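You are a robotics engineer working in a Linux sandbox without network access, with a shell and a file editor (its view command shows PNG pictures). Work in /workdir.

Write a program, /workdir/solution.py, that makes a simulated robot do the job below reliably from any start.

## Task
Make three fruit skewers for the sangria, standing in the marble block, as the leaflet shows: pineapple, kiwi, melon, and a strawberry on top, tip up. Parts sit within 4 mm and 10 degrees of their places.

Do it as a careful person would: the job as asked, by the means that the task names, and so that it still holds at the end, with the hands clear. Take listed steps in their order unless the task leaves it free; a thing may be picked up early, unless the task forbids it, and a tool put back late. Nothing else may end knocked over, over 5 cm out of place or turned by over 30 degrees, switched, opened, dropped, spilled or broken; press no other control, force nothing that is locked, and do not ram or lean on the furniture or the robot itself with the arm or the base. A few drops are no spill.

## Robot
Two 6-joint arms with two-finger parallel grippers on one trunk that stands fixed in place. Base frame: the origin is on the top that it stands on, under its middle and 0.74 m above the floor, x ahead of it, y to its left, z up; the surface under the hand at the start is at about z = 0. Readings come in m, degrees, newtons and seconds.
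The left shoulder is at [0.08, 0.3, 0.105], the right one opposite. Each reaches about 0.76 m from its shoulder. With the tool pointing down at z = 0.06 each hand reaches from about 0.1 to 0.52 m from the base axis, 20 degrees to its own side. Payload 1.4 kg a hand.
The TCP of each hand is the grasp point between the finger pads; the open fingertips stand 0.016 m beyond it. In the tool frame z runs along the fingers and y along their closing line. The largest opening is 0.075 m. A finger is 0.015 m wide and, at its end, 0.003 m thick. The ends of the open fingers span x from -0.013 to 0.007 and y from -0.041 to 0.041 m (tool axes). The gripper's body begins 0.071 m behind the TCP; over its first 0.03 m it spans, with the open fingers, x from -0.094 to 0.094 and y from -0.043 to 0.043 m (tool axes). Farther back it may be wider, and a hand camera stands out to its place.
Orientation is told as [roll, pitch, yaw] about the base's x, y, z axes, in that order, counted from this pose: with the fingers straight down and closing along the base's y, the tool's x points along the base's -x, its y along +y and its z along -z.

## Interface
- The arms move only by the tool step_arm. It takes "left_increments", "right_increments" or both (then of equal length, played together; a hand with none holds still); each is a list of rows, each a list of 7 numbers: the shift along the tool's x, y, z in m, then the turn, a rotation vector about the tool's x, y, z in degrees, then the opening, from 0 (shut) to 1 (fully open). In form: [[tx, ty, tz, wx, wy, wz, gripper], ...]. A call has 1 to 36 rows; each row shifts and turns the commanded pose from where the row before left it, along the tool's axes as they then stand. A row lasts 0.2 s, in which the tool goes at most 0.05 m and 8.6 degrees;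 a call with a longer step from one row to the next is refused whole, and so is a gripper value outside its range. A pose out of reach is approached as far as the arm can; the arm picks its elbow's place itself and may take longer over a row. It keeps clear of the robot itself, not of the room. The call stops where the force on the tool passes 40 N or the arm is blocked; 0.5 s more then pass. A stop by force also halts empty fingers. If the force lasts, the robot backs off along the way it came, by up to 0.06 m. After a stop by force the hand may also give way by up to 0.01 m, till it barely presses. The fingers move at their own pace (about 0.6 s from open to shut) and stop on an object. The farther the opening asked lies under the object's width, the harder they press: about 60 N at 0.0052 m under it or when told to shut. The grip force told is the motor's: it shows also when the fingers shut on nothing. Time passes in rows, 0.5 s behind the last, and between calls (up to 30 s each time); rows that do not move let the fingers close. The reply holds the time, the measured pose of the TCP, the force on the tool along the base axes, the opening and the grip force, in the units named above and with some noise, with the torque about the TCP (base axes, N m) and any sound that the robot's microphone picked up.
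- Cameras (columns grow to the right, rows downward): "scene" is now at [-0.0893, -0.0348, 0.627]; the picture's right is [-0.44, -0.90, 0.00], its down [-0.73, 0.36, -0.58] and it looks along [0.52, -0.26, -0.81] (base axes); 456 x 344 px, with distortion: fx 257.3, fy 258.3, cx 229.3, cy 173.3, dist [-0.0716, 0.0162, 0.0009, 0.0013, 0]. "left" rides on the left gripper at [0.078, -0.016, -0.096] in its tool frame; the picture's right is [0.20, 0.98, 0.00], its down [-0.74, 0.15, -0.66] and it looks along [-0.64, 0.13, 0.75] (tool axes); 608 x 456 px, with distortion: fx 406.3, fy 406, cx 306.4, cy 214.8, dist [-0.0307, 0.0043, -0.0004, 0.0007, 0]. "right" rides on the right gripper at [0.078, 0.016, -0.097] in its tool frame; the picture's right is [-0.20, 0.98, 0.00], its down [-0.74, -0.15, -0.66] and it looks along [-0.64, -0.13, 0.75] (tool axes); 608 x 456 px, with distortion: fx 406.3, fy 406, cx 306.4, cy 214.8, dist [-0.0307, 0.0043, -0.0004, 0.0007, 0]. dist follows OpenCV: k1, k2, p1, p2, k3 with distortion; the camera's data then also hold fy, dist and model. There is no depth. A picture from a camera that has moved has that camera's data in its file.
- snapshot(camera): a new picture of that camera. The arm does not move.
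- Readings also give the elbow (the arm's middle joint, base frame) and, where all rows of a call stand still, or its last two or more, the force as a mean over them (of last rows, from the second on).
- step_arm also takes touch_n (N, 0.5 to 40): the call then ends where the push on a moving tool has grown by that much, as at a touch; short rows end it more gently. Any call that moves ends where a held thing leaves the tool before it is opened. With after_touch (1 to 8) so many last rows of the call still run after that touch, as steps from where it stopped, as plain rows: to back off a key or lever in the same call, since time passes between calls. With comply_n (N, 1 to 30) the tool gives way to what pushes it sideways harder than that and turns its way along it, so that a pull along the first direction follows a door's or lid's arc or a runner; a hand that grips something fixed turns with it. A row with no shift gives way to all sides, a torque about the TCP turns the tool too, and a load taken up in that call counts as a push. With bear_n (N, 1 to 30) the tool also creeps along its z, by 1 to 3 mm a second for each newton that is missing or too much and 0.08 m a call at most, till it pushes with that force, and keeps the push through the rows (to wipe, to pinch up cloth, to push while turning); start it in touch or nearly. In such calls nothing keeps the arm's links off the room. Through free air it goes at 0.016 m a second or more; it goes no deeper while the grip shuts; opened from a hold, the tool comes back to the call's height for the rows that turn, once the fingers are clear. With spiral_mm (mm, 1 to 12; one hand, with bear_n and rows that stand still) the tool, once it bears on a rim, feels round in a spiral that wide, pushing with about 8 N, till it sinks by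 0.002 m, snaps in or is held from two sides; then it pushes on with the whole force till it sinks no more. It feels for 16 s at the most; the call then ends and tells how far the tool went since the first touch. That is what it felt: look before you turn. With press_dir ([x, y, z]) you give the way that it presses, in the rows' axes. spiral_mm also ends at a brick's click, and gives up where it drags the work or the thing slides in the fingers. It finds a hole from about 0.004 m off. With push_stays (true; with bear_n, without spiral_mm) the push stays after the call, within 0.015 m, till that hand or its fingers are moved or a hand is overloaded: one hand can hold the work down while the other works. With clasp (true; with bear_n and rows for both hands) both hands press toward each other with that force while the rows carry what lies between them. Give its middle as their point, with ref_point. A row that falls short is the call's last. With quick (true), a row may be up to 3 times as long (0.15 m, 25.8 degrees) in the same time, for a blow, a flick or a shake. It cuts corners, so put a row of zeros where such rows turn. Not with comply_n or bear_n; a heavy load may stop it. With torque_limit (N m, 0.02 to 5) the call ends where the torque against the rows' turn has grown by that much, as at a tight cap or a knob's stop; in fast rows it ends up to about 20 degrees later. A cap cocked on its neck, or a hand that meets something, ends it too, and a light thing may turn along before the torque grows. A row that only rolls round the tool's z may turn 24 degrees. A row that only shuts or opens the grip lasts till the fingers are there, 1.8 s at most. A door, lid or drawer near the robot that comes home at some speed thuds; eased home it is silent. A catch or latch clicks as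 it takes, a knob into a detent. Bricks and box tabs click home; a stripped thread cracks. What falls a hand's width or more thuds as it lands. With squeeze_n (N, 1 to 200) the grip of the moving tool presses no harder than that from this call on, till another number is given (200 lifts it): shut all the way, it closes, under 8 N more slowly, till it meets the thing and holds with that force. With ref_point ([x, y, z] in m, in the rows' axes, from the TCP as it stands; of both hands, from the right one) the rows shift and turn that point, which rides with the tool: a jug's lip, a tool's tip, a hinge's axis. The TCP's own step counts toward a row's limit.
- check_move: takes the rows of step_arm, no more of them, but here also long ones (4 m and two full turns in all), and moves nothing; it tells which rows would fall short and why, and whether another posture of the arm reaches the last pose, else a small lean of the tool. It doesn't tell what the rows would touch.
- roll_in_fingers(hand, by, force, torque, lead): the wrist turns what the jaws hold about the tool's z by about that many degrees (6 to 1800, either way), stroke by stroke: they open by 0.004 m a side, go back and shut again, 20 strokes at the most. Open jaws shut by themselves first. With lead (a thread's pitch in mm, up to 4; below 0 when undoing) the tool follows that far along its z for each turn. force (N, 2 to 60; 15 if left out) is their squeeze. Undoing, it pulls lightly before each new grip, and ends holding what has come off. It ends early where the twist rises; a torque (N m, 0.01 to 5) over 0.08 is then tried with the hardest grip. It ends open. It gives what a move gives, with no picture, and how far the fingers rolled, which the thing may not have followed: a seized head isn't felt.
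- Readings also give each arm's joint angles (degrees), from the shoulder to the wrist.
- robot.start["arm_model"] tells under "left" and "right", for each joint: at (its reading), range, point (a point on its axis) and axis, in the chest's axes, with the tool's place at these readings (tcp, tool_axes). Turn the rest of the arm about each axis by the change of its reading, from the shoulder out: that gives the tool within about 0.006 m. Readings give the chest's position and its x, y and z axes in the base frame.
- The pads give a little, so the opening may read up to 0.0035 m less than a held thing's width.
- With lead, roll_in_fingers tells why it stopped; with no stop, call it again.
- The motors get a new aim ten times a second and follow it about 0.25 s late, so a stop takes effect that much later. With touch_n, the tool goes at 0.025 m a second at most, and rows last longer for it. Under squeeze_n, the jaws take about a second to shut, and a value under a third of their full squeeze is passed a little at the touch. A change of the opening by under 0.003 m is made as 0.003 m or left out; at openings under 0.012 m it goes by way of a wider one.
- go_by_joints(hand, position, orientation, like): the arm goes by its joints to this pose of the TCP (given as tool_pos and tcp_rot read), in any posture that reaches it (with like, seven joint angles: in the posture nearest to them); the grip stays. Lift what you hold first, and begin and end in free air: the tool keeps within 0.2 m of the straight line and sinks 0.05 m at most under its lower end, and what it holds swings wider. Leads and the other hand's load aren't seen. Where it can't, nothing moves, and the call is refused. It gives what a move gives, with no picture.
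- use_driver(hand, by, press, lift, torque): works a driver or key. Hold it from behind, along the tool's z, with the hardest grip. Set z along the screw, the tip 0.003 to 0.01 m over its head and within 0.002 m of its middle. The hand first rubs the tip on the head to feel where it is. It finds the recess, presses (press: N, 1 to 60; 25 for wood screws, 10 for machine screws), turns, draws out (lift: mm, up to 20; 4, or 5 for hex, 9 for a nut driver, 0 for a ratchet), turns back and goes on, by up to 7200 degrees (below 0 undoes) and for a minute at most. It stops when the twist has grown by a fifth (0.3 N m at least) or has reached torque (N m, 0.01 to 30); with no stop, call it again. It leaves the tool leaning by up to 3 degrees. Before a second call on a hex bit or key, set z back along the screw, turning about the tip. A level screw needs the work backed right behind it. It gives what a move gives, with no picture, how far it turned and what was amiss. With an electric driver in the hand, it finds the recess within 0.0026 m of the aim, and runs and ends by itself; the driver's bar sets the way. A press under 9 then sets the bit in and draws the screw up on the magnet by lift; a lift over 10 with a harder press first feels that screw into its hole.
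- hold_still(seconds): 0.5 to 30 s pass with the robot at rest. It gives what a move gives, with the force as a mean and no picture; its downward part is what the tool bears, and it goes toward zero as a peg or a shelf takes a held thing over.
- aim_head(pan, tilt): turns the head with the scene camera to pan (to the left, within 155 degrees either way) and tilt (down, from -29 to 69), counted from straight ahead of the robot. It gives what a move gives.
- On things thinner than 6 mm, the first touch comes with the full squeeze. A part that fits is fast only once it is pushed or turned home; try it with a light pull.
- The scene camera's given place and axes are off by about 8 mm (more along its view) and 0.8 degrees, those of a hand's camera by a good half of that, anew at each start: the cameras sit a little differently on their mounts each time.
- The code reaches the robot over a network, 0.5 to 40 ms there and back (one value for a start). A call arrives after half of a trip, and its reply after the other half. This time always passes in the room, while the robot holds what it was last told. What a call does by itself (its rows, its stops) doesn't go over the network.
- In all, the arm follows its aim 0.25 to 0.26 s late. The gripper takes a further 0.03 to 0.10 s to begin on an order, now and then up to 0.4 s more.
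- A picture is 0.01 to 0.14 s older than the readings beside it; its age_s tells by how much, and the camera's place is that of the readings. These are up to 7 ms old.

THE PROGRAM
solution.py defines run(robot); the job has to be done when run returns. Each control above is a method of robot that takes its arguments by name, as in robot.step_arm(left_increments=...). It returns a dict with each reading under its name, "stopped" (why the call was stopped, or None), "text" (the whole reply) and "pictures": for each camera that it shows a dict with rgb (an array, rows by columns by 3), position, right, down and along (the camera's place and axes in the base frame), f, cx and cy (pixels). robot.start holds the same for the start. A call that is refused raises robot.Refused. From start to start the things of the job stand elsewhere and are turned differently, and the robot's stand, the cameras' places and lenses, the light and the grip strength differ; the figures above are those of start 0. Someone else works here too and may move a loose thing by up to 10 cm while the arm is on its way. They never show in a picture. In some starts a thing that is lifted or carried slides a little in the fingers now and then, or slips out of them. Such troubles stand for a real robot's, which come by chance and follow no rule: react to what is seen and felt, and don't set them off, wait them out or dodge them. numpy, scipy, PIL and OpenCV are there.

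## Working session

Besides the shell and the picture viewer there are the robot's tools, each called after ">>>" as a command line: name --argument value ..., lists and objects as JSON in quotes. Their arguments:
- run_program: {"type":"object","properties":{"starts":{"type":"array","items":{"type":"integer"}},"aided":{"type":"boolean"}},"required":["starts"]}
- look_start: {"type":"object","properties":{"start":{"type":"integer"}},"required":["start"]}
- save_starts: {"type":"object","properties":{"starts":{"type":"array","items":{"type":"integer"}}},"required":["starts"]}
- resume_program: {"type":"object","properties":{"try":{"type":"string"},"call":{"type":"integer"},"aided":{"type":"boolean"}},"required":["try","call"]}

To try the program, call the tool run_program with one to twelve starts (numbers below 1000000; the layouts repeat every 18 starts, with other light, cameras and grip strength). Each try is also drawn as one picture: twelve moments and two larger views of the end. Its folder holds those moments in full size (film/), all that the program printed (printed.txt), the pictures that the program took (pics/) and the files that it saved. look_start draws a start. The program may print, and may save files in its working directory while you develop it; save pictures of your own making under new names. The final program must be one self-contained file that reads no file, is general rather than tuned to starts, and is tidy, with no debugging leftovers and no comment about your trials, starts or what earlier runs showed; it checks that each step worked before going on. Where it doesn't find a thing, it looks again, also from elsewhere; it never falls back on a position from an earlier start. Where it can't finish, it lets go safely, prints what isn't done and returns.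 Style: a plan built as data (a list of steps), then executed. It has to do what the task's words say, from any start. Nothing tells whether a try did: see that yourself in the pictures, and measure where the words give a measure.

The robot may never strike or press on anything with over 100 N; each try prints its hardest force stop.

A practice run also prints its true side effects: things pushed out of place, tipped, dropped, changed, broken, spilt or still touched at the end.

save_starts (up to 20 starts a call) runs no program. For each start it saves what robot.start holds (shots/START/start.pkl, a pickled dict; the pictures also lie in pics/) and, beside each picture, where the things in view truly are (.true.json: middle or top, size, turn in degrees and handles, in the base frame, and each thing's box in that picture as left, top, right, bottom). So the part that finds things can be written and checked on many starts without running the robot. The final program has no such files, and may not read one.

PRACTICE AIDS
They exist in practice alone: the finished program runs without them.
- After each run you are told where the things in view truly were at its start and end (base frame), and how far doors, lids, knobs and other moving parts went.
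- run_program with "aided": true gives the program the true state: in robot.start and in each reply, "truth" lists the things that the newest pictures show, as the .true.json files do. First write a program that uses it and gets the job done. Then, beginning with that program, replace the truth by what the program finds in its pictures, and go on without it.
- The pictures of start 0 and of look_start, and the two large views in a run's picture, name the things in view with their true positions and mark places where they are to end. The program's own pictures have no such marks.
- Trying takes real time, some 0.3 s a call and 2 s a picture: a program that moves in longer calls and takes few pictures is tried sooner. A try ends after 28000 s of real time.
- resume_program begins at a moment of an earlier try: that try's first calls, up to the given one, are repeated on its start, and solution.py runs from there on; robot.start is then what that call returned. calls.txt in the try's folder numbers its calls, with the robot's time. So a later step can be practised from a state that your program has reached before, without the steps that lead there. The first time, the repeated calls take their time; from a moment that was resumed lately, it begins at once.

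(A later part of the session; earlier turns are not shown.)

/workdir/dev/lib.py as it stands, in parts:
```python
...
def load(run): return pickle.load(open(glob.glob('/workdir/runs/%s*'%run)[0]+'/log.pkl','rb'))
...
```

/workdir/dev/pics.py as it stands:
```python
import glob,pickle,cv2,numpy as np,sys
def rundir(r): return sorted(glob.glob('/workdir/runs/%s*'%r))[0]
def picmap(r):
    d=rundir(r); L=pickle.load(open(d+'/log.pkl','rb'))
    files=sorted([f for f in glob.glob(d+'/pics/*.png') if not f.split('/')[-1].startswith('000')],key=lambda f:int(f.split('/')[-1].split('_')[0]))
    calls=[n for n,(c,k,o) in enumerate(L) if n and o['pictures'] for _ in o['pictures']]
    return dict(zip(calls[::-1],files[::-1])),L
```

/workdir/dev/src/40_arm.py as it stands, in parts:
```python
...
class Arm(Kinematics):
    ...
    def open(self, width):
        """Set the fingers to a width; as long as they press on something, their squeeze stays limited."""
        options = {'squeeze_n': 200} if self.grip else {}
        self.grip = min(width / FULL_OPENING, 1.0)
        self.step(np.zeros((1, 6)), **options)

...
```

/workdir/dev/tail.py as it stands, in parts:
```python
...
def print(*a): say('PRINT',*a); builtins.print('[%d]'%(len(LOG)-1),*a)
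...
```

>>> run_program --starts '[59,61,62,64,65,67,72,74,75,78,81,89]' --aided false

```text
start 59: the program ran to its end; ended at 654 s after 390 calls; force stops 0; side effects: none; picture: runs/020_start59/film.png
truly, at the start (base frame, m): marble skewer block middle [0.295, -0.37, 0.016], turned -157.0 degrees; skewer middle [0.458, -0.309, 0.086], turned -89.0 degrees; pineapple chunk middle [0.313, -0.066, 0.015], turned 93.0 degrees; kiwi round middle [0.237, -0.53, 0.013], turned 88.0 degrees; melon ball middle [0.451, -0.153, 0.017], turned 59.0 degrees; hulled strawberry middle [0.247, -0.606, 0.021], turned 54.0 degrees; skewer middle [0.459, -0.364, 0.086], turned -89.0 degrees; pineapple chunk middle [0.307, -0.142, 0.015], turned 25.0 degrees; kiwi round middle [0.308, -0.521, 0.013], turned 20.0 degrees; melon ball middle [0.385, -0.072, 0.017], turned -9.0 degrees; hulled strawberry middle [0.318, -0.596, 0.021], turned -14.0 degrees; skewer middle [0.461, -0.419, 0.086], turned -89.0 degrees; pineapple chunk middle [0.166, -0.54, 0.015], turned -31.0 degrees; kiwi round middle [0.457, -0.077, 0.013], turned -60.0 degrees; melon ball middle [0.176, -0.615, 0.017], turned -65.0 degrees; hulled strawberry middle [0.379, -0.148, 0.021], turned -94.0 degrees
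truly, at the end (base frame, m): marble skewer block middle [0.295, -0.37, 0.016], turned -157.0 degrees; kiwi round middle [0.295, -0.37, 0.085], turned 113.0 degrees; melon ball middle [0.295, -0.371, 0.104], turned 34.0 degrees; hulled strawberry middle [0.227, -0.399, 0.132], turned 84.0 degrees; kiwi round middle [0.364, -0.339, 0.085], turned 46.0 degrees; melon ball middle [0.364, -0.339, 0.104], turned -61.0 degrees; hulled strawberry middle [0.296, -0.37, 0.132], turned -2.0 degrees; kiwi round middle [0.227, -0.399, 0.085], turned -54.0 degrees; melon ball middle [0.226, -0.399, 0.104], turned -19.0 degrees; hulled strawberry middle [0.363, -0.339, 0.132], turned -126.0 degrees
[172] kiwi 1: the kiwi is not where it was thought to be
[390] All three skewers are made.

start 61: the program ran to its end; ended at 639 s after 358 calls; force stops 0; side effects: none; picture: runs/020_start61/film.png
truly, at the start (base frame, m): marble skewer block middle [0.28, -0.369, 0.016], turned 156.0 degrees; skewer middle [0.454, -0.291, 0.086], turned -94.0 degrees; pineapple chunk middle [0.25, -0.115, 0.015], turned 104.0 degrees; kiwi round middle [0.296, -0.546, 0.013], turned 88.0 degrees; melon ball middle [0.402, -0.172, 0.017], turned 70.0 degrees; hulled strawberry middle [0.306, -0.621, 0.021], turned 54.0 degrees; skewer middle [0.451, -0.346, 0.086], turned -94.0 degrees; pineapple chunk middle [0.26, -0.191, 0.015], turned 36.0 degrees; kiwi round middle [0.367, -0.537, 0.013], turned 20.0 degrees; melon ball middle [0.321, -0.106, 0.017], turned 2.0 degrees; hulled strawberry middle [0.377, -0.612, 0.021], turned -14.0 degrees; skewer middle [0.447, -0.401, 0.086], turned -94.0 degrees; pineapple chunk middle [0.224, -0.556, 0.015], turned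 -31.0 degrees; kiwi round middle [0.393, -0.097, 0.013], turned -49.0 degrees; melon ball middle [0.234, -0.631, 0.017], turned -65.0 degrees; hulled strawberry middle [0.331, -0.181, 0.021], turned -83.0 degrees
truly, at the end (base frame, m): marble skewer block middle [0.28, -0.369, 0.016], turned 156.0 degrees; kiwi round middle [0.28, -0.369, 0.085], turned 101.0 degrees; melon ball middle [0.349, -0.4, 0.104], turned 29.0 degrees; hulled strawberry middle [0.212, -0.338, 0.132], turned 82.0 degrees; kiwi round middle [0.211, -0.338, 0.085], turned 23.0 degrees; melon ball middle [0.281, -0.369, 0.104], turned -74.0 degrees; hulled strawberry middle [0.282, -0.369, 0.132], turned -13.0 degrees; kiwi round middle [0.348, -0.4, 0.085], turned -86.0 degrees; melon ball middle [0.211, -0.337, 0.104], turned -16.0 degrees; hulled strawberry middle [0.349, -0.4, 0.132], turned -127.0 degrees
[358] All three skewers are made.

start 62: the program ran to its end; ended at 1075 s after 509 calls; force stops 0; side effects: sk kiwi broken; picture: runs/020_start62/film.png
truly, at the start (base frame, m): marble skewer block middle [0.266, -0.315, 0.016], turned -47.0 degrees; skewer middle [0.444, -0.277, 0.086], turned -78.0 degrees; pineapple chunk middle [0.314, -0.057, 0.015], turned 103.0 degrees; kiwi round middle [0.269, -0.511, 0.013], turned 87.0 degrees; melon ball middle [0.465, -0.116, 0.017], turned 69.0 degrees; hulled strawberry middle [0.278, -0.586, 0.021], turned 53.0 degrees; skewer middle [0.454, -0.331, 0.086], turned -77.0 degrees; pineapple chunk middle [0.322, -0.132, 0.015], turned 35.0 degrees; kiwi round middle [0.341, -0.503, 0.013], turned 19.0 degrees; melon ball middle [0.385, -0.049, 0.017], turned 1.0 degrees; hulled strawberry middle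 [0.349, -0.578, 0.021], turned -15.0 degrees; skewer middle [0.466, -0.385, 0.086], turned -78.0 degrees; pineapple chunk middle [0.198, -0.519, 0.015], turned -32.0 degrees; kiwi round middle [0.457, -0.041, 0.013], turned -50.0 degrees; melon ball middle [0.206, -0.595, 0.017], turned -66.0 degrees; hulled strawberry middle [0.394, -0.124, 0.021], turned -84.0 degrees
truly, at the end (base frame, m): marble skewer block middle [0.266, -0.315, 0.016], turned -47.0 degrees; pineapple chunk middle [0.214, -0.26, 0.068], turned 132.0 degrees; kiwi round middle [0.318, -0.37, 0.085], turned 115.0 degrees; melon ball middle [0.265, -0.315, 0.104], turned 59.0 degrees; skewer middle [0.266, -0.315, 0.09], turned -76.0 degrees; kiwi round middle [0.331, -0.537, 0.011], turned 18.0 degrees; melon ball middle [0.318, -0.369, 0.104], turned -71.0 degrees; hulled strawberry middle [0.267, -0.315, 0.132], turned 6.0 degrees; skewer middle [0.215, -0.261, 0.09], turned -46.0 degrees; pineapple chunk middle [0.265, -0.316, 0.067], turned -48.0 degrees; kiwi round middle [0.266, -0.316, 0.085], turned -68.0 degrees; hulled strawberry middle [0.318, -0.369, 0.132], turned -127.0 degrees
[199] kiwi 1: the kiwi is not where it was thought to be
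[204] kiwi 1: the left arm was stopped: out of reach
[261] kiwi 3: the left arm was stopped: out of reach
[305] kiwi 3: no kiwi is to be found
[330] kiwi 3: no kiwi is to be found
[352] kiwi 3: no kiwi is to be found
[382] kiwi 3: no kiwi is to be found
[411] kiwi 3: no kiwi is to be found
[509] Not done: kiwi 3, melon 3, strawberry 3

start 64: the program ran to its end; ended at 626 s after 342 calls; force stops 0; side effects: none; picture: runs/020_start64/film.png
truly, at the start (base frame, m): marble skewer block middle [0.248, -0.325, 0.016], turned -134.0 degrees; skewer middle [0.455, -0.28, 0.086], turned -83.0 degrees; pineapple chunk middle [0.274, -0.022, 0.015], turned 93.0 degrees; kiwi round middle [0.383, -0.54, 0.013], turned 73.0 degrees; melon ball middle [0.411, -0.109, 0.017], turned 59.0 degrees; hulled strawberry middle [0.373, -0.615, 0.021], turned 39.0 degrees; skewer middle [0.463, -0.335, 0.086], turned -82.0 degrees; pineapple chunk middle [0.268, -0.098, 0.015], turned 25.0 degrees; kiwi round middle [0.455, -0.549, 0.013], turned 5.0 degrees; melon ball middle [0.345, -0.028, 0.017], turned -9.0 degrees; hulled strawberry middle [0.445, -0.624, 0.021], turned -29.0 degrees; skewer middle [0.471, -0.39, 0.086], turned -82.0 degrees; pineapple chunk middle [0.312, -0.53, 0.015], turned -46.0 degrees; kiwi round middle [0.417, -0.033, 0.013], turned -60.0 degrees; melon ball middle [0.302, -0.606, 0.017], turned -80.0 degrees; hulled strawberry middle [0.34, -0.104, 0.021], turned -94.0 degrees
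truly, at the end (base frame, m): marble skewer block middle [0.248, -0.325, 0.016], turned -134.0 degrees; pineapple chunk middle [0.3, -0.269, 0.067], turned 46.0 degrees; kiwi round middle [0.196, -0.378, 0.085], turned 98.0 degrees; melon ball middle [0.3, -0.271, 0.104], turned 39.0 degrees; hulled strawberry middle [0.248, -0.326, 0.132], turned 75.0 degrees; skewer middle [0.197, -0.379, 0.09], turned -82.0 degrees; kiwi round middle [0.248, -0.324, 0.085], turned 9.0 degrees; melon ball middle [0.248, -0.326, 0.104], turned -71.0 degrees; hulled strawberry middle [0.197, -0.379, 0.132], turned -32.0 degrees; pineapple chunk middle [0.197, -0.379, 0.067], turned -132.0 degrees; kiwi round middle [0.301, -0.269, 0.085], turned -90.0 degrees; melon ball middle [0.197, -0.378, 0.104], turned -72.0 degrees; hulled strawberry middle [0.301, -0.27, 0.132], turned -122.0 degrees
[342] All three skewers are made.

start 65: the program ran to its end; ended at 632 s after 336 calls; force stops 0; side effects: none; picture: runs/020_start65/film.png
truly, at the start (base frame, m): marble skewer block middle [0.277, -0.34, 0.016], turned 8.0 degrees; skewer middle [0.447, -0.31, 0.086], turned -81.0 degrees; pineapple chunk middle [0.181, -0.111, 0.015], turned 120.0 degrees; kiwi round middle [0.365, -0.528, 0.013], turned 82.0 degrees; melon ball middle [0.343, -0.126, 0.017], turned 86.0 degrees; hulled strawberry middle [0.367, -0.604, 0.021], turned 48.0 degrees; skewer middle [0.453, -0.353, 0.086], turned -80.0 degrees; pineapple chunk middle [0.21, -0.181, 0.015], turned 52.0 degrees; kiwi round middle [0.437, -0.526, 0.013], turned 14.0 degrees; melon ball middle [0.248, -0.083, 0.017], turned 18.0 degrees; hulled strawberry middle [0.439, -0.602, 0.021],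 turned -20.0 degrees; skewer middle [0.463, -0.407, 0.086], turned -80.0 degrees; pineapple chunk middle [0.293, -0.53, 0.015], turned -37.0 degrees; kiwi round middle [0.314, -0.055, 0.013], turned -33.0 degrees; melon ball middle [0.295, -0.606, 0.017], turned -71.0 degrees; hulled strawberry middle [0.277, -0.153, 0.021], turned -67.0 degrees
truly, at the end (base frame, m): marble skewer block middle [0.277, -0.34, 0.016], turned 8.0 degrees; pineapple chunk middle [0.352, -0.328, 0.067], turned 99.0 degrees; kiwi round middle [0.203, -0.351, 0.085], turned 109.0 degrees; melon ball middle [0.204, -0.351, 0.104], turned 35.0 degrees; hulled strawberry middle [0.205, -0.35, 0.132], turned 75.0 degrees; kiwi round middle [0.277, -0.339, 0.085], turned 45.0 degrees; melon ball middle [0.278, -0.34, 0.104], turned -23.0 degrees; hulled strawberry middle [0.353, -0.329, 0.132], turned 3.0 degrees; pineapple chunk middle [0.277, -0.339, 0.067], turned 9.0 degrees; kiwi round middle [0.351, -0.33, 0.085], turned -64.0 degrees; melon ball middle [0.351, -0.328, 0.104], turned -43.0 degrees; hulled strawberry middle [0.279, -0.339, 0.132], turned -108.0 degrees
[336] All three skewers are made.

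start 67: the program ran to its end; ended at 658 s after 381 calls; force stops 0; side effects: none; picture: runs/020_start67/film.png
truly, at the start (base frame, m): marble skewer block middle [0.265, -0.296, 0.016], turned -51.0 degrees; skewer middle [0.423, -0.256, 0.086], turned -77.0 degrees; pineapple chunk middle [0.227, -0.008, 0.015], turned 85.0 degrees; kiwi round middle [0.323, -0.538, 0.013], turned 99.0 degrees; melon ball middle [0.352, -0.112, 0.017], turned 51.0 degrees; hulled strawberry middle [0.348, -0.61, 0.021], turned 65.0 degrees; skewer middle [0.435, -0.309, 0.086], turned -77.0 degrees; pineapple chunk middle [0.212, -0.082, 0.015], turned 17.0 degrees; kiwi round middle [0.391, -0.515, 0.013], turned 31.0 degrees; melon ball middle [0.298, -0.023, 0.017], turned -17.0 degrees; hulled strawberry middle [0.416, -0.586, 0.021], turned -3.0 degrees; skewer middle [0.447, -0.363, 0.086], turned -77.0 degrees; pineapple chunk middle [0.255, -0.562, 0.015], turned -20.0 degrees; kiwi round middle [0.368, -0.038, 0.013], turned -68.0 degrees; melon ball middle [0.28, -0.634, 0.017], turned -54.0 degrees; hulled strawberry middle [0.282, -0.097, 0.021], turned -102.0 degrees
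truly, at the end (base frame, m): marble skewer block middle [0.265, -0.296, 0.016], turned -51.0 degrees; kiwi round middle [0.218, -0.238, 0.085], turned 162.0 degrees; melon ball middle [0.265, -0.296, 0.104], turned 30.0 degrees; hulled strawberry middle [0.218, -0.239, 0.132], turned 131.0 degrees; kiwi round middle [0.266, -0.296, 0.085], turned 55.0 degrees; melon ball middle [0.312, -0.355, 0.104], turned -80.0 degrees; hulled strawberry middle [0.265, -0.296, 0.132], turned 17.0 degrees; kiwi round middle [0.312, -0.353, 0.085], turned -112.0 degrees; melon ball middle [0.218, -0.238, 0.104], turned 33.0 degrees; hulled strawberry middle [0.313, -0.354, 0.132], turned -148.0 degrees
[381] All three skewers are made.

start 72: the program ran to its end; ended at 832 s after 465 calls; force stops 0; side effects: none; picture: runs/020_start72/film.png
truly, at the start (base frame, m): marble skewer block middle [0.341, -0.313, 0.016], turned 100.0 degrees; skewer middle [0.448, -0.267, 0.086], turned -90.0 degrees; pineapple chunk middle [0.192, -0.02, 0.015], turned 92.0 degrees; kiwi round middle [0.349, -0.55, 0.013], turned 97.0 degrees; melon ball middle [0.329, -0.108, 0.017], turned 58.0 degrees; hulled strawberry middle [0.371, -0.623, 0.021], turned 63.0 degrees; skewer middle [0.448, -0.322, 0.086], turned -90.0 degrees; pineapple chunk middle [0.186, -0.096, 0.015], turned 24.0 degrees; kiwi round middle [0.418, -0.529, 0.013], turned 29.0 degrees; melon ball middle [0.264, -0.027, 0.017], turned -10.0 degrees; hulled strawberry middle [0.44, -0.602, 0.021], turned -5.0 degrees; skewer middle [0.448, -0.377, 0.086], turned -90.0 degrees; pineapple chunk middle [0.28, -0.571, 0.015], turned -22.0 degrees; kiwi round middle [0.336, -0.033, 0.013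], turned -61.0 degrees; melon ball middle [0.302, -0.643, 0.017], turned -56.0 degrees; hulled strawberry middle [0.257, -0.102, 0.021], turned -95.0 degrees
truly, at the end (base frame, m): marble skewer block middle [0.341, -0.313, 0.016], turned 100.0 degrees; kiwi round middle [0.328, -0.239, 0.085], turned 153.0 degrees; melon ball middle [0.341, -0.312, 0.104], turned 29.0 degrees; hulled strawberry middle [0.342, -0.313, 0.132], turned 74.0 degrees; kiwi round middle [0.34, -0.312, 0.085], turned 48.0 degrees; melon ball middle [0.353, -0.388, 0.104], turned -82.0 degrees; hulled strawberry middle [0.327, -0.238, 0.132], turned 15.0 degrees; kiwi round middle [0.354, -0.388, 0.085], turned -111.0 degrees; melon ball middle [0.328, -0.238, 0.104], turned 22.0 degrees; hulled strawberry middle [0.355, -0.388, 0.132], turned -158.0 degrees
[28] finding the block, the skewers and the fruit: the skewer is not where it was thought to be
[42] finding the block, the skewers and the fruit: the skewer is not where it was thought to be
[54] finding the block, the skewers and the fruit: the skewer is not where it was thought to be
[68] finding the block, the skewers and the fruit: the skewer is not where it was thought to be
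[80] finding the block, the skewers and the fruit: the skewer is not where it was thought to be
[465] All three skewers are made.

start 74: the program ran to its end; ended at 539 s after 298 calls; force stops 0; side effects: none; picture: runs/020_start74/film.png
truly, at the start (base frame, m): marble skewer block middle [0.24, -0.337, 0.016], turned 13.0 degrees; skewer middle [0.454, -0.174, 0.086], turned -105.0 degrees; pineapple chunk middle [0.169, -0.118, 0.015], turned 95.0 degrees; kiwi round middle [0.338, -0.509, 0.013], turned 53.0 degrees; melon ball middle [0.309, -0.199, 0.017], turned 61.0 degrees; hulled strawberry middle [0.303, -0.577, 0.021], turned 19.0 degrees; skewer middle [0.439, -0.227, 0.086], turned -105.0 degrees; pineapple chunk middle [0.165, -0.193, 0.015], turned 27.0 degrees; kiwi round middle [0.402, -0.542, 0.013], turned -15.0 degrees; melon ball middle [0.24, -0.121, 0.017], turned -7.0 degrees; hulled strawberry middle [0.368, -0.61, 0.021], turned -49.0 degrees; skewer middle [0.425, -0.28, 0.086], turned -105.0 degrees; pineapple chunk middle [0.274, -0.477, 0.015], turned -66.0 degrees; kiwi round middle [0.312, -0.124, 0.013], turned -58.0 degrees; melon ball middle [0.239, -0.544, 0.017], turned -100.0 degrees; hulled strawberry middle [0.237, -0.196, 0.021], turned -92.0 degrees
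truly, at the end (base frame, m): marble skewer block middle [0.24, -0.337, 0.016], turned 13.0 degrees; skewer middle [0.167, -0.353, 0.09], turned -169.0 degrees; pineapple chunk middle [0.241, -0.337, 0.067], turned 105.0 degrees; kiwi round middle [0.338, -0.509, 0.013], turned 53.0 degrees; melon ball middle [0.313, -0.318, 0.104], turned 44.0 degrees; hulled strawberry middle [0.303, -0.577, 0.021], turned 19.0 degrees; skewer middle [0.24, -0.336, 0.09], turned 137.0 degrees; pineapple chunk middle [0.313, -0.32, 0.067], turned 103.0 degrees; kiwi round middle [0.312, -0.32, 0.085], turned 15.0 degrees; melon ball middle [0.239, -0.337, 0.104], turned -95.0 degrees; hulled strawberry middle [0.314, -0.32, 0.132], turned -11.0 degrees; skewer middle [0.313, -0.319, 0.09], turned -105.0 degrees; pineapple chunk middle [0.3, -0.532, 0.015], turned -63.0 degrees; kiwi round middle [0.24, -0.336, 0.085], turned -114.0 degrees; melon ball middle [0.239, -0.544, 0.017], turned -100.0 degrees; hulled strawberry middle [0.241, -0.336, 0.132], turned -89.0 degrees
[166] pineapple 3: the pineapple is not where it was thought to be
[168] pineapple 3: no pineapple can be brought there
[168] pineapple 3: no pineapple can be brought there
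[168] pineapple 3: no pineapple can be brought there
[168] pineapple 3: no pineapple can be brought there
[168] pineapple 3: no pineapple can be brought there
[298] Not done: pineapple 3, kiwi 3, melon 3, strawberry 3

start 75: the program ran to its end; ended at 1357 s after 574 calls; force stops 0; side effects: none; picture: runs/020_start75/film.png
truly, at the start (base frame, m): marble skewer block middle [0.188, -0.065, 0.016], turned 141.0 degrees; skewer middle [0.388, -0.024, 0.086], turned -87.0 degrees; pineapple chunk middle [0.226, 0.298, 0.015], turned 70.0 degrees; kiwi round middle [0.324, -0.26, 0.013], turned 90.0 degrees; melon ball middle [0.319, 0.164, 0.017], turned 36.0 degrees; hulled strawberry middle [0.338, -0.334, 0.021], turned 56.0 degrees; skewer middle [0.392, -0.079, 0.086], turned -87.0 degrees; pineapple chunk middle [0.191, 0.23, 0.015], turned 2.0 degrees; kiwi round middle [0.395, -0.247, 0.013], turned 22.0 degrees; melon ball middle [0.29, 0.265, 0.017], turned -32.0 degrees; hulled strawberry middle [0.409, -0.322, 0.021], turned -12.0 degrees; skewer middle [0.395, -0.133, 0.086], turned -87.0 degrees; pineapple chunk middle [0.253, -0.272, 0.015], turned -29.0 degrees; kiwi round middle [0.354, 0.232, 0.013], turned -83.0 degrees; melon ball middle [0.267, -0.347, 0.017], turned -63.0 degrees; hulled strawberry middle [0.255, 0.197, 0.021], turned -117.0 degrees
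truly, at the end (base frame, m): marble skewer block middle [0.188, -0.065, 0.016], turned 141.0 degrees; skewer middle [0.246, -0.112, 0.09], turned -127.0 degrees; kiwi round middle [0.246, -0.113, 0.085], turned 138.0 degrees; melon ball middle [0.319, 0.165, 0.017], turned 36.0 degrees; hulled strawberry middle [0.188, -0.065, 0.132], turned 118.0 degrees; kiwi round middle [0.187, -0.066, 0.085], turned 77.0 degrees; melon ball middle [0.188, -0.065, 0.104], turned -38.0 degrees; hulled strawberry middle [0.409, -0.322, 0.021], turned -12.0 degrees; kiwi round middle [0.13, -0.016, 0.085], turned -139.0 degrees; hulled strawberry middle [0.13, -0.016, 0.132], turned -109.0 degrees
[194] pineapple 3: the pineapple is not where it was thought to be
[384] melon 3: no melon is to be found
[415] melon 3: no melon is to be found
[441] melon 3: no melon is to be found
[471] melon 3: no melon is to be found
[502] melon 3: no melon is to be found
[531] melon 3: no melon is to be found
[574] Not done: melon 3, strawberry 3

start 78: the program ran to its end; ended at 633 s after 367 calls; force stops 0; side effects: none; picture: runs/020_start78/film.png
truly, at the start (base frame, m): marble skewer block middle [0.233, -0.297, 0.016], turned 173.0 degrees; skewer middle [0.41, -0.273, 0.086], turned -79.0 degrees; pineapple chunk middle [0.169, -0.013, 0.015], turned 90.0 degrees; kiwi round middle [0.297, -0.536, 0.013], turned 81.0 degrees; melon ball middle [0.304, -0.105, 0.017], turned 56.0 degrees; hulled strawberry middle [0.298, -0.612, 0.021], turned 47.0 degrees; skewer middle [0.42, -0.327, 0.086], turned -79.0 degrees; pineapple chunk middle [0.161, -0.088, 0.015], turned 22.0 degrees; kiwi round middle [0.369, -0.535, 0.013], turned 13.0 degrees; melon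 ball middle [0.241, -0.021, 0.017], turned -12.0 degrees; hulled strawberry middle [0.37, -0.611, 0.021], turned -21.0 degrees; skewer middle [0.431, -0.381, 0.086], turned -79.0 degrees; pineapple chunk middle [0.225, -0.538, 0.015], turned -38.0 degrees; kiwi round middle [0.312, -0.029, 0.013], turned -63.0 degrees; melon ball middle [0.226, -0.613, 0.017], turned -72.0 degrees; hulled strawberry middle [0.232, -0.096, 0.021], turned -97.0 degrees
truly, at the end (base frame, m): marble skewer block middle [0.233, -0.297, 0.016], turned 173.0 degrees; kiwi round middle [0.159, -0.288, 0.085], turned 131.0 degrees; melon ball middle [0.159, -0.287, 0.104], turned 25.0 degrees; hulled strawberry middle [0.159, -0.288, 0.132], turned 97.0 degrees; kiwi round middle [0.233, -0.298, 0.085], turned 21.0 degrees; melon ball middle [0.233, -0.299, 0.104], turned -68.0 degrees; hulled strawberry middle [0.309, -0.305, 0.132], turned 15.0 degrees; kiwi round middle [0.309, -0.305, 0.085], turned -64.0 degrees; melon ball middle [0.307, -0.306, 0.104], turned -42.0 degrees; hulled strawberry middle [0.234, -0.297, 0.132], turned -146.0 degrees
[367] All three skewers are made.

start 81: the program ran to its end; ended at 1041 s after 514 calls; force stops 0; side effects: none; picture: runs/020_start81/film.png
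truly, at the start (base frame, m): marble skewer block middle [0.275, -0.04, 0.016], turned 174.0 degrees; skewer middle [0.463, 0.034, 0.086], turned -92.0 degrees; pineapple chunk middle [0.227, 0.254, 0.015], turned 127.0 degrees; kiwi round middle [0.241, -0.248, 0.013], turned 85.0 degrees; melon ball middle [0.39, 0.26, 0.017], turned 93.0 degrees; hulled strawberry middle [0.248, -0.324, 0.021], turned 51.0 degrees; skewer middle [0.46, -0.021, 0.086], turned -92.0 degrees; pineapple chunk middle [0.265, 0.188, 0.015], turned 59.0 degrees; kiwi round middle [0.313, -0.242, 0.013], turned 17.0 degrees; melon ball middle [0.29, 0.29, 0.017], turned 25.0 degrees; hulled strawberry middle [0.319, -0.318, 0.021], turned -17.0 degrees; skewer middle [0.458, -0.076, 0.086], turned -92.0 degrees; pineapple chunk middle [0.169, -0.255, 0.015], turned -34.0 degrees; kiwi round middle [0.352, 0.326, 0.013], turned -26.0 degrees; melon ball middle [0.176, -0.331, 0.017], turned -68.0 degrees; hulled strawberry middle [0.328, 0.224, 0.021], turned -60.0 degrees
truly, at the end (base frame, m): marble skewer block middle [0.275, -0.04, 0.016], turned 174.0 degrees; skewer middle [0.2, -0.033, 0.09], turned -123.0 degrees; kiwi round middle [0.275, -0.04, 0.085], turned 126.0 degrees; melon ball middle [0.276, -0.04, 0.104], turned 35.0 degrees; hulled strawberry middle [0.2, -0.032, 0.132], turned 75.0 degrees; skewer middle [0.275, -0.039, 0.09], turned -106.0 degrees; pineapple chunk middle [0.274, -0.04, 0.067], turned 84.0 degrees; kiwi round middle [0.349, -0.047, 0.085], turned 55.0 degrees; melon ball middle [0.349, -0.047, 0.104], turned -39.0 degrees; hulled strawberry middle [0.275, -0.039, 0.132], turned 48.0 degrees; skewer middle [0.35, -0.047, 0.09], turned -130.0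 degrees; pineapple chunk middle [0.35, -0.048, 0.067], turned 0.0 degrees; kiwi round middle [0.2, -0.033, 0.085], turned -115.0 degrees; melon ball middle [0.2, -0.032, 0.104], turned 8.0 degrees; hulled strawberry middle [0.35, -0.048, 0.132], turned -137.0 degrees
[148] pineapple 1: the skewer is not where it was thought to be
[269] kiwi 2: the left arm cannot follow a straight line there
[414] strawberry 1: the skewer is not where it was thought to be
[423] strawberry 1: the strawberry is not where it was thought to be
[432] strawberry 1: the strawberry is not where it was thought to be
[514] All three skewers are made.

start 89: the program ran to its end; ended at 653 s after 363 calls; force stops 0; side effects: none; picture: runs/020_start89/film.png
truly, at the start (base frame, m): marble skewer block middle [0.234, -0.405, 0.016], turned 179.0 degrees; skewer middle [0.44, -0.291, 0.086], turned -83.0 degrees; pineapple chunk middle [0.331, -0.066, 0.015], turned 93.0 degrees; kiwi round middle [0.36, -0.527, 0.013], turned 81.0 degrees; melon ball middle [0.469, -0.152, 0.017], turned 59.0 degrees; hulled strawberry middle [0.361, -0.603, 0.021], turned 47.0 degrees; skewer middle [0.447, -0.345, 0.086], turned -83.0 degrees; pineapple chunk middle [0.326, -0.142, 0.015], turned 25.0 degrees; kiwi round middle [0.432, -0.526, 0.013], turned 13.0 degrees; melon ball middle [0.403, -0.071, 0.017], turned -9.0 degrees; hulled strawberry middle [0.433, -0.602, 0.021], turned -21.0 degrees; skewer middle [0.454, -0.4, 0.086], turned -83.0 degrees; pineapple chunk middle [0.288, -0.528, 0.015], turned -38.0 degrees; kiwi round middle [0.475, -0.077, 0.013], turned -60.0 degrees; melon ball middle [0.289, -0.604, 0.017], turned -72.0 degrees; hulled strawberry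 middle [0.398, -0.147, 0.021], turned -94.0 degrees
truly, at the end (base frame, m): marble skewer block middle [0.234, -0.405, 0.016], turned 179.0 degrees; pineapple chunk middle [0.309, -0.406, 0.067], turned 87.0 degrees; kiwi round middle [0.158, -0.404, 0.085], turned 32.0 degrees; melon ball middle [0.159, -0.404, 0.104], turned -1.0 degrees; hulled strawberry middle [0.234, -0.406, 0.132], turned 51.0 degrees; pineapple chunk middle [0.159, -0.404, 0.067], turned -3.0 degrees; kiwi round middle [0.235, -0.404, 0.085], turned -4.0 degrees; melon ball middle [0.308, -0.408, 0.104], turned -86.0 degrees; hulled strawberry middle [0.158, -0.405, 0.132], turned -43.0 degrees; pineapple chunk middle [0.234, -0.406, 0.067], turned 91.0 degrees; kiwi round middle [0.309, -0.406, 0.085], turned -88.0 degrees; melon ball middle [0.234, -0.405, 0.104], turned -68.0 degrees; hulled strawberry middle [0.309, -0.408, 0.132], turned -140.0 degrees
[363] All three skewers are made.
```

```bash
cd /workdir; cat /tmp/mr.txt | grep -v little | head -40; awk '$1>=190 && $1<=290' runs/020_start62/log.txt | cut -c1-210 | awk '$1<=215 || $1>=255'
```

```text
195 settle 8 calls, left [-0.9  1.2 -1. ]
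197 shut [(14.1, 5.2), (14.1, 4.6)]
199   move r 1 legs to [-37.  -4. 115.  43.  90.   4.] [ 305. -484.   78.] off [-0.9  0.2 15.8] F [-1.6, -1.6, -2.9]
199 PRINT kiwi 1: the kiwi is not where it was thought to be
200   move r 2 legs to [-33. -22. 122.  56.  92.  10.] [ 246. -423.  112.] off [-2.6  1.7 11.1] F [-0.5, -1.4, 1.9]
201   look r bl 0.98/54 c0 | sk 0.86/127 c0 | pi 0.90/106 p0.7 c1 | ki 1.00/84 p0.9 c5 | me 1.00/64 p0.5 c0 | 
201   discover  []
202   move r 1 legs to [-128.   22.   57.   72.   90.    0.] [-200. -628.  204.] off [-6.1  5.7  7.5] F [3.7, 3.1, -3.5]
204 PRINT kiwi 1: the left arm was stopped: out of reach
204 choose kiwi hole 2 right at [ 260. -512.    5.] tilt 30 t=499s
208   move l 2 legs to [-128.   22.   57.   72.   90.    0.] [-201.  634.  222.] off [0.4 1.2 0.7] F [-1.3, 2.8, 0.4]
209   move r 1 legs to [-51. -21. 131.  39.  82.  -9.] [ 228. -489.   86.] off [-2.7  0.4  3.7] F [0.6, -2.6, 1.4]
210   look r bl 0.97/28 c1 | ki 0.97/101 p0.8 c3 | me 1.00/78 p0.5 c0 | st 0.98/55 p0.8 c0 | st 0.81/52 p0.7 c0 | 
211   move r 1 legs to [-49.  -8. 137.  20.  83.  -7.] [ 254. -507.   23.] off [ 2.1 -2.3  2.8] F [-2.6, 0.9, 4.6]
215 settle 4 calls, left [ 0.5 -0.6  0.3]
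255   move l 2 legs to [75. 33. 61. 58. 93.  5.] [ 183. -168.  133.] off [3.7 0.1 1.6] F [1.4, -0.8, 2.5]
256   look l ha 0.90/124 c4 | bl 0.92/160 c11 | sk 0.88/115 c3 | pi 0.99/70 p0.8 c1 | sk 0.93/85 c2 | ki 0.86/51 p0.9 c1 | 
257   move l 1 legs to [ 77.  32.  68.  47. 100.  28.] [ 188. -189.  117.] off [ 0.7 -0.5 -2.7] F [1.6, -5.4, 1.8]
258   look l ha 0.85/116 c1 | bl 0.99/186 c1 | sk 0.96/149 c1 | pi 1.00/80 p0.8 c3 | sk 0.99/83 c0 | ki 0.88/49 p0.9 c1 | 
259   move l 2 legs to [ 59.  50.  31.  73.  71. -23.] [ 300. -172.  136.] off [-0.1  3.3 -1.5] F [-7.4, 11.0, -4.7]
260   look l ha 0.93/127 c0 | bl 0.96/199 c2 | sk 0.98/48 c0 | pi 0.99/74 p1.0 c1 | sk 0.86/84 c1 | ki 0.97/62 p0.9 c3 | 
261 PRINT kiwi 3: the left arm was stopped: out of reach
264   move l 1 legs to [-128.   22.   57.   72.   90.    0.] [-206.  628.  220.] off [0.4 0.7 2.2] F [-1.8, 3.0, 2.0]
266   move r 1 legs to [72. 11. 85. 62. 90. 10.] [178.  50. 149.] off [-2.7 -0.4  0.3] F [2.0, 2.9, 1.3]
267   look r bl hid| 
267   discover  []
268   move r 1 legs to [71. 18. 78. 61. 86. -1.] [187.  81. 145.] off [ 0.2 -1.3  0.1] F [-2.2, -4.7, -0.9]
269   look r bl hid| 
269   discover  []
271   move r 1 legs to [-128.   22.   57.   72.   90.    0.] [-204. -625.  205.] off [-1.7  3.3  6.1] F [1.1, -1.1, -1.1]
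274   move r 1 legs to [-41. -28. 123.  59.  88.  -0.] [ 212. -427.  137.] off [ 0.1 -1.2 -0.3] F [0.5, -2.3, 2.4]
275   look r bl 0.98/52 c0 | sk 0.96/105 c0 | ki 0.97/104 p0.7 c4 | pi 0.98/51 p1.0 c6 | me 1.00/60 p0.6 c1 | 
275   discover ki 0.84/53 p0.9 c42 ki? 0.84/53 p0.9 c41 ki? 0.92/58 p0.9 c36 X| []
276   move r 1 legs to [-32. -21. 114.  71.  81. -25.] [ 225. -402.  153.] off [1.6 1.4 2.6] F [-1.3, 1.0, -2.2]
277   look r bl 0.96/66 c0 | sk 0.91/114 c1 | ki 0.96/107 p0.9 c1 | pi 1.00/43 p0.8 c5 | sk hid| 
277   discover  []
278   move r 1 legs to [-21. -36. 124.  76.  78. -32.] [ 186. -339.  144.] off [0.5 0.8 0.3] F [1.5, -1.3, 2.8]
279   look r bl 0.96/192 c0 | sk 0.89/102 c5 | pi 0.93/83 p0.9 c1 | sk 0.91/98 c0 | ki 1.00/80 p0.9 c0 | 
279   discover  []
280   move r 3 legs to [11. 19. 82. 53. 85. -4.] [ 466. -210.  128.] off [ 1.  -3.  -0.3] F [-0.6, -0.8, 2.7]
281   look r bl hid| 
281   discover  []
283   move r 1 legs to [-128.   22.   57.   72.   90.    0.] [-209. -620.  208.] off [ 3.  -1.6  3. ] F [4.2, 4.7, -5.0]
286   move l 2 legs to [71. 41. 42. 71. 85.  4.] [ 208. -169.  161.] off [ 2.8 -0.8 -4. ] F [4.5, -8.9, 5.9]
287   look l ha 0.88/120 c0 | bl 0.96/179 c2 | sk 0.81/96 c3 | pi 1.00/71 p0.9 c2 | sk 0.89/76 c0 | ki 0.93/56 p0.9 c1 | 
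288   move l 1 legs to [ 87.  31.  68.  49. 112.  42.] [ 129. -202.  126.] off [-1.3  0.6  3.6] F [0.7, -4.8, 1.6]
289   look l ha 0.86/118 c0 | bl 0.96/140 c1 | sk 0.97/127 c1 | pi 0.99/68 p0.6 c3 | sk 0.93/67 c0 | ki 0.82/42 p0.9 c1 | 
290   move l 1 legs to [61. 21. 77. 46. 84.  4.] [ 276. -119.  150.] off [ 0.6 -0.9  1.9] F [1.3, -4.0, 0.7]
```

```bash
cd /workdir; awk '$1>=181 && $1<=195' runs/020_start62/log.txt | cut -c1-210; python3 - <<'E'
exec(open('/workdir/dev/lib.py').read())
L=load('020_start62')
for i in range(184,200):
    n,k,o=L[i]
    if n=='step_arm': print(i,o['right_tool_pos'],o['right_ft_force'],o['right_opening'],o['right_grasp_force'],[l for l in o['text'].split('\n') if 'sound' in l or 'hear' in l])
for i in (203,204,261):
    n,k,o=L[i]; print(i,n,o['left_joint angles'],[l[:230] for l in o['text'].split('\n') if 'out of reach' in l])
E
python3 dev/sheet.py 020_start62 3 0.7 o 183-201
```

```text
181   move r 1 legs to [  8. -37. 120.  72.  74. -26.] [ 213. -254.  170.] off [-0.2 -0.6 -0.5] F [-0.4, -2.0, -3.7]
182   move r 3 legs to [-18. -46. 128.  82.  69. -47.] [ 160. -304.  139.] off [0.4 0.6 1.9] F [-0.1, -3.9, 2.6]
183   look r bl 0.98/246 c10 | sk 0.93/127 c3 | pi 0.96/71 p1.0 c1 | sk 0.89/39 c2 | pi 1.00/65 p1.0 c1 | sk 0.91/115 c3 | pi 1.00/70 p0.7 c1 | 
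183 choose kiwi hole 2 right at [ 331. -505.    5.] tilt 24 t=446s
185   move r 3 legs to [-37.  -4. 116.  43.  90.   4.] [ 305. -482.   95.] off [-0.  -1.9 -0.4] F [-0.3, 0.2, 1.4]
186   look r bl hid| ki 1.00/104 p0.9 c0 | ki 0.99/83 p0.9 c2 | st 0.96/85 p0.8 c1 | st 1.00/53 p0.8 c0 | 
187   move r 1 legs to [-37.   7. 121.  27.  89.   4.] [ 327. -498.   36.] off [  1.5  -4.4 -10.9] F [-3.7, 4.4, 9.6]
195 settle 8 calls, left [-0.9  1.2 -1. ]
184 [0.1658, -0.3046, 0.1409] [0.8, -1.0, 0.9] 0.0616 0.1 []
185 [0.3156, -0.4852, 0.0975] [-0.3, 0.2, 1.4] 0.0616 0.0 []
187 [0.3375, -0.5022, 0.0392] [-3.7, 4.4, 9.6] 0.0616 0.1 []
188 [0.3379, -0.5031, 0.0378] [-3.8, 7.5, 17.0] 0.0616 0.1 []
189 [0.3401, -0.5065, 0.0353] [-6.8, 11.0, 22.1] 0.0616 0.0 []
190 [0.3398, -0.5066, 0.0315] [-6.8, 10.4, 23.9] 0.0616 0.0 []
191 [0.3398, -0.5072, 0.0308] [-6.6, 10.2, 25.5] 0.0616 0.1 []
192 [0.34, -0.5075, 0.0306] [-5.3, 9.9, 25.6] 0.0616 0.1 []
193 [0.3401, -0.5078, 0.0302] [-5.3, 10.6, 25.8] 0.0612 0.1 []
194 [0.3402, -0.5081, 0.0302] [-4.2, 10.0, 27.6] 0.0612 0.0 []
195 [0.3401, -0.5082, 0.0295] [-5.9, 11.2, 28.9] 0.0612 0.0 []
196 [0.33, -0.5255, 0.0286] [-6.6, 6.5, 27.1] 0.0141 5.2 []
197 [0.3302, -0.5256, 0.0286] [-7.3, 5.8, 27.1] 0.0141 4.6 []
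198 [0.3548, -0.5205, 0.0304] [-4.0, 8.0, 23.0] 0.0612 0.1 []
199 [0.317, -0.4868, 0.081] [-1.6, -1.6, -2.9] 0.0612 0.0 []
203 step_arm [-17.0, 39.2, 0.0, 29.0, 79.0, 84.0, -12.7] []
204 step_arm [11.3, 44.2, 0.0, 20.6, 81.9, 82.1, -15.3] ['left hand out of reach, approached as far as the arm can: row 8 (row 8: joint 4 at its end (1 is at the shoulder); short by 0.01 m and 1.0 degrees)']
261 step_arm [54.8, 44.1, 0.0, 17.1, 78.1, 65.5, -19.3] ["left hand out of reach, approached as far as the arm can: row 9 (row 9: the arm can't take that pose from this posture; short by 0.007 m and 1.0 degrees)"]
```

View /workdir/v/a.png

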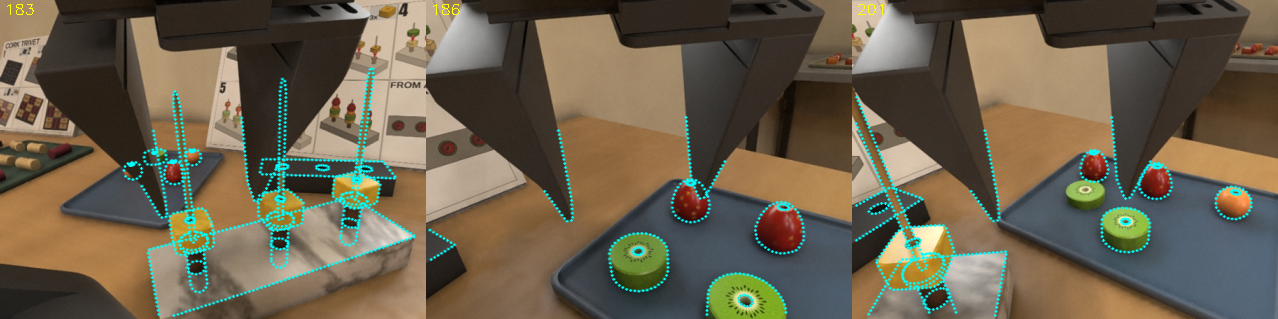

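```bash
cd /workdir; grep -n 'discover' runs/020_start75/log.txt | cut -c1-330 | head -24; echo; awk '$1<=42' runs/020_start72/log.txt | grep -v '  move' | cut -c1-230 | tail -n +7
```

```text
37:44   discover pi 0.99/76 p0.8 c0 | pi 0.92/79 p0.8 c0 | ki 0.98/59 p0.8 c0 | st 0.99/66 p0.7 c0 | [('pi', [216.0, 298.0]), ('pi', [181.0, 230.0]), ('ki', [344.0, 231.0]), ('st', [245.0, 197.0])]
41:49   discover pi 1.00/73 p0.7 c0 | ki 0.98/64 p0.9 c0 | ki 0.98/54 p0.9 c0 | me 1.00/59 p0.3 c1 | st 0.92/46 p0.7 c0 | [('pi', [243.0, -274.0]), ('ki', [313.0, -261.0]), ('ki', [384.0, -249.0]), ('me', [257.0, -350.0]), ('st', [397.0, -323.0])]
45:54   discover me 1.00/65 p0.3 c0 | [('me', [281.0, 264.0])]
49:58   discover st 1.00/66 p0.7 c0 | [('st', [327.0, -336.0])]
52:60   discover  []
55:62   discover  []
59:68   discover  []
63:72   discover  []
66:74   discover  []
69:76   discover  []
172:199   discover pi 1.00/77 p0.9 c1 | [('pi', [200.0, 240.0])]
287:354   discover  []
291:358   discover  []
295:364   discover  []
299:369   discover  []
302:371   discover  []
305:373   discover  []
309:379   discover  []
313:384   discover  []
317:386   discover  []
320:388   discover  []
323:390   discover  []
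327:396   discover  []
331:401   discover  []

20   look r ha 0.88/121 c2 | bl 1.00/267 c0 | sk 0.74/23 c0 | sk 0.75/15 c0 | sk 0.02/3 c3 X| ho 0.55/71 c4 | 
22   look r bl 0.99/182 c2 | ho 0.54/96 c0 | sk 0.53/86 c14 sk? 0.70/104 c29 sk? 0.67/100 c18 | sk 0.85/130 c0 | sk 0.78/118 c2 | 
24   look r bl 0.99/97 c2 | ho 0.60/103 c2 | sk 0.08/10 c22 sk? 0.09/11 c19 sk? 0.11/13 c19 X| sk 0.89/135 c0 | sk 0.85/146 c2 | 
26   look r bl 0.98/106 c0 | ho 0.55/103 c0 | sk 0.22/32 c28 sk? 0.50/67 c103 sk? 0.62/82 c47 X| sk 0.83/128 c1 | sk 0.90/146 c1 | 
28   look r bl 0.98/149 c5 | ho 0.53/84 c0 | sk 0.48/50 c15 sk? 0.41/43 c10 sk? 0.51/50 c24 X| sk 0.88/138 c1 | sk 0.87/158 c3 | 
28 PRINT finding the block, the skewers and the fruit: the skewer is not where it was thought to be
32 survey [ 335.3 -311.1] [ 443.3 -373.9]
34   look r bl 0.99/276 c2 | sk 0.90/114 c1 | sk 0.78/98 c1 | ho 0.74/79 c0 | sk 0.26/27 c33 X| 
36   look r bl 0.99/167 c0 | ho 0.52/94 c0 | sk 0.53/86 c7 sk? 0.55/88 c6 sk? 0.62/99 c7 | sk 0.87/134 c0 | sk 0.80/121 c2 | 
38   look r bl 0.99/91 c0 | ho 0.61/114 c1 | sk 0.17/24 c27 sk? 0.15/21 c2 sk? 0.17/22 c8 X| sk 0.86/139 c1 | sk 0.86/156 c1 | 
40   look r bl 1.00/97 c0 | ho 0.58/108 c0 | sk 0.12/18 c4 sk? 0.12/18 c3 sk? 0.39/50 c42 X| sk 0.88/137 c2 | sk 0.92/152 c1 | 
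42   look r bl 0.99/155 c0 | ho 0.60/97 c1 | sk 0.25/28 c44 sk? 0.41/48 c31 sk? 0.39/47 c15 X| sk 0.88/133 c1 | sk 0.87/151 c2 | 
42 PRINT finding the block, the skewers and the fruit: the skewer is not where it was thought to be
```

```bash
cd /workdir; awk '($1>=136 && $1<=162) || ($1>=405 && $1<=445)' runs/020_start81/log.txt | cut -c1-200 | grep -v '  move'
```

```text
142 settle 8 calls, left [-0.2  1.9  0.2]
144 shut [(27.6, 7.4), (27.6, 7.1)]
148   look l pi 0.80/56 p0.9 c57 pi? 0.56/51 p0.6 c23 pi? 0.85/60 p0.9 c5 | bl hid| sk 0.88/75 c76 sk? 1.00/85 c49 sk? 1.00/85 c35 X| ho 0.99/211 c110 X| H[ 1.5 -0.4  0.5] -50
148 PRINT pineapple 1: the skewer is not where it was thought to be
152 survey [280.3 -45.2] [466.1 -30.9]
155   look l pi 0.87/62 p0.9 c8 | bl 0.99/191 c1 | sk 0.86/151 c1 | sk 0.84/56 c6 | sk 0.75/15 c0 | ho 0.98/185 c1 | H[ 2.4 -0.4 -3. ] -49
157   look l pi 0.87/68 p0.8 c1 | bl hid| sk 0.98/83 c2 | st 0.77/30 p0.6 c1 | H[ 2.3 -0.4 -3. ] -49
161 settle 3 calls, left [0.2 0.2 0.6]
162   look l pi 0.86/67 p0.8 c0 | bl hid| sk 0.97/88 c4 | st 0.75/30 p0.6 c2 | H[ 2.2 -0.4 -2.9] -49
405   look l bl 0.98/195 c1 | sk 0.84/58 c0 | me 1.00/48 p0.4 c0 | ki 0.94/48 p1.0 c0 | pi 1.00/31 p0.9 c1 | me hid| sk hid| 
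405 choose strawberry hole 2 left at [339. 217.   5.] tilt 30 t=1044s
408   look l bl hid| st 0.99/89 p0.7 c0 | 
409 settle 0 calls, left [-0.7  0.7 -0.1]
411 shut [(30.6, 4.5), (30.6, 4.3)]
414   look l st 0.50/47 p0.6 c24 st? 0.57/52 p0.6 c40 st? 0.55/49 p0.6 c11 X| bl hid| sk 0.24/20 c11 sk? 0.48/40 c50 sk? 0.54/45 c28 X| st 0.13/8 p0.0 c1 X| H[-0.3  0.  -1.7] -30
414 PRINT strawberry 1: the skewer is not where it was thought to be
418 survey [280.1 -45. ] [465.8 -30.5]
421   look l st 0.48/46 p0.6 c27 X| bl 0.98/170 c5 | me 1.00/40 p0.3 c0 | sk 0.88/30 c1 | ki 0.94/47 p1.0 c0 | pi 0.97/33 p0.9 c0 | H[-0.3  0.  -1.7] -30
423   look l st 0.63/61 p0.6 c68 st? 0.63/57 p0.6 c45 st? 0.51/47 p0.6 c16 X| bl hid| sk 0.95/76 c0 | ho 0.85/151 c8 | H[-0.3  0.  -1.7] -30
423 PRINT strawberry 1: the strawberry is not where it was thought to be
427 survey [279.9 -44.9] [465.6 -30.3]
430   look l st 0.42/39 p0.6 c35 X| bl 0.98/157 c0 | me 1.00/47 p0.3 c0 | sk 0.92/45 c0 | ki 0.96/52 p1.0 c0 | pi 0.97/33 p0.9 c1 | H[-0.3  0.  -1.7] -30
432   look l st 0.47/45 p0.5 c15 st? 0.54/47 p0.6 c42 st? 0.56/49 p0.6 c17 X| bl hid| sk 0.91/71 c0 | ho 0.89/178 c2 | H[-0.3  0.  -1.7] -30
432 PRINT strawberry 1: the strawberry is not where it was thought to be
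437 survey [279.7 -44.9] [465.4 -30.2]
440   look l st 0.53/49 p0.5 c20 X| bl 0.96/138 c1 | me 1.00/52 p0.4 c0 | sk 0.87/41 c0 | ki 0.95/53 p1.0 c0 | pi 0.97/34 p0.8 c2 | H[-0.3  0.  -1.7] -30
442   look l st 0.51/48 p0.4 c37 st? 0.54/51 p0.5 c19 st? 0.52/48 p0.6 c10 X| bl hid| H[-0.3  0.  -1.7] -30
443 settle 0 calls, left [ 0.6 -0.4 -0.6]
```

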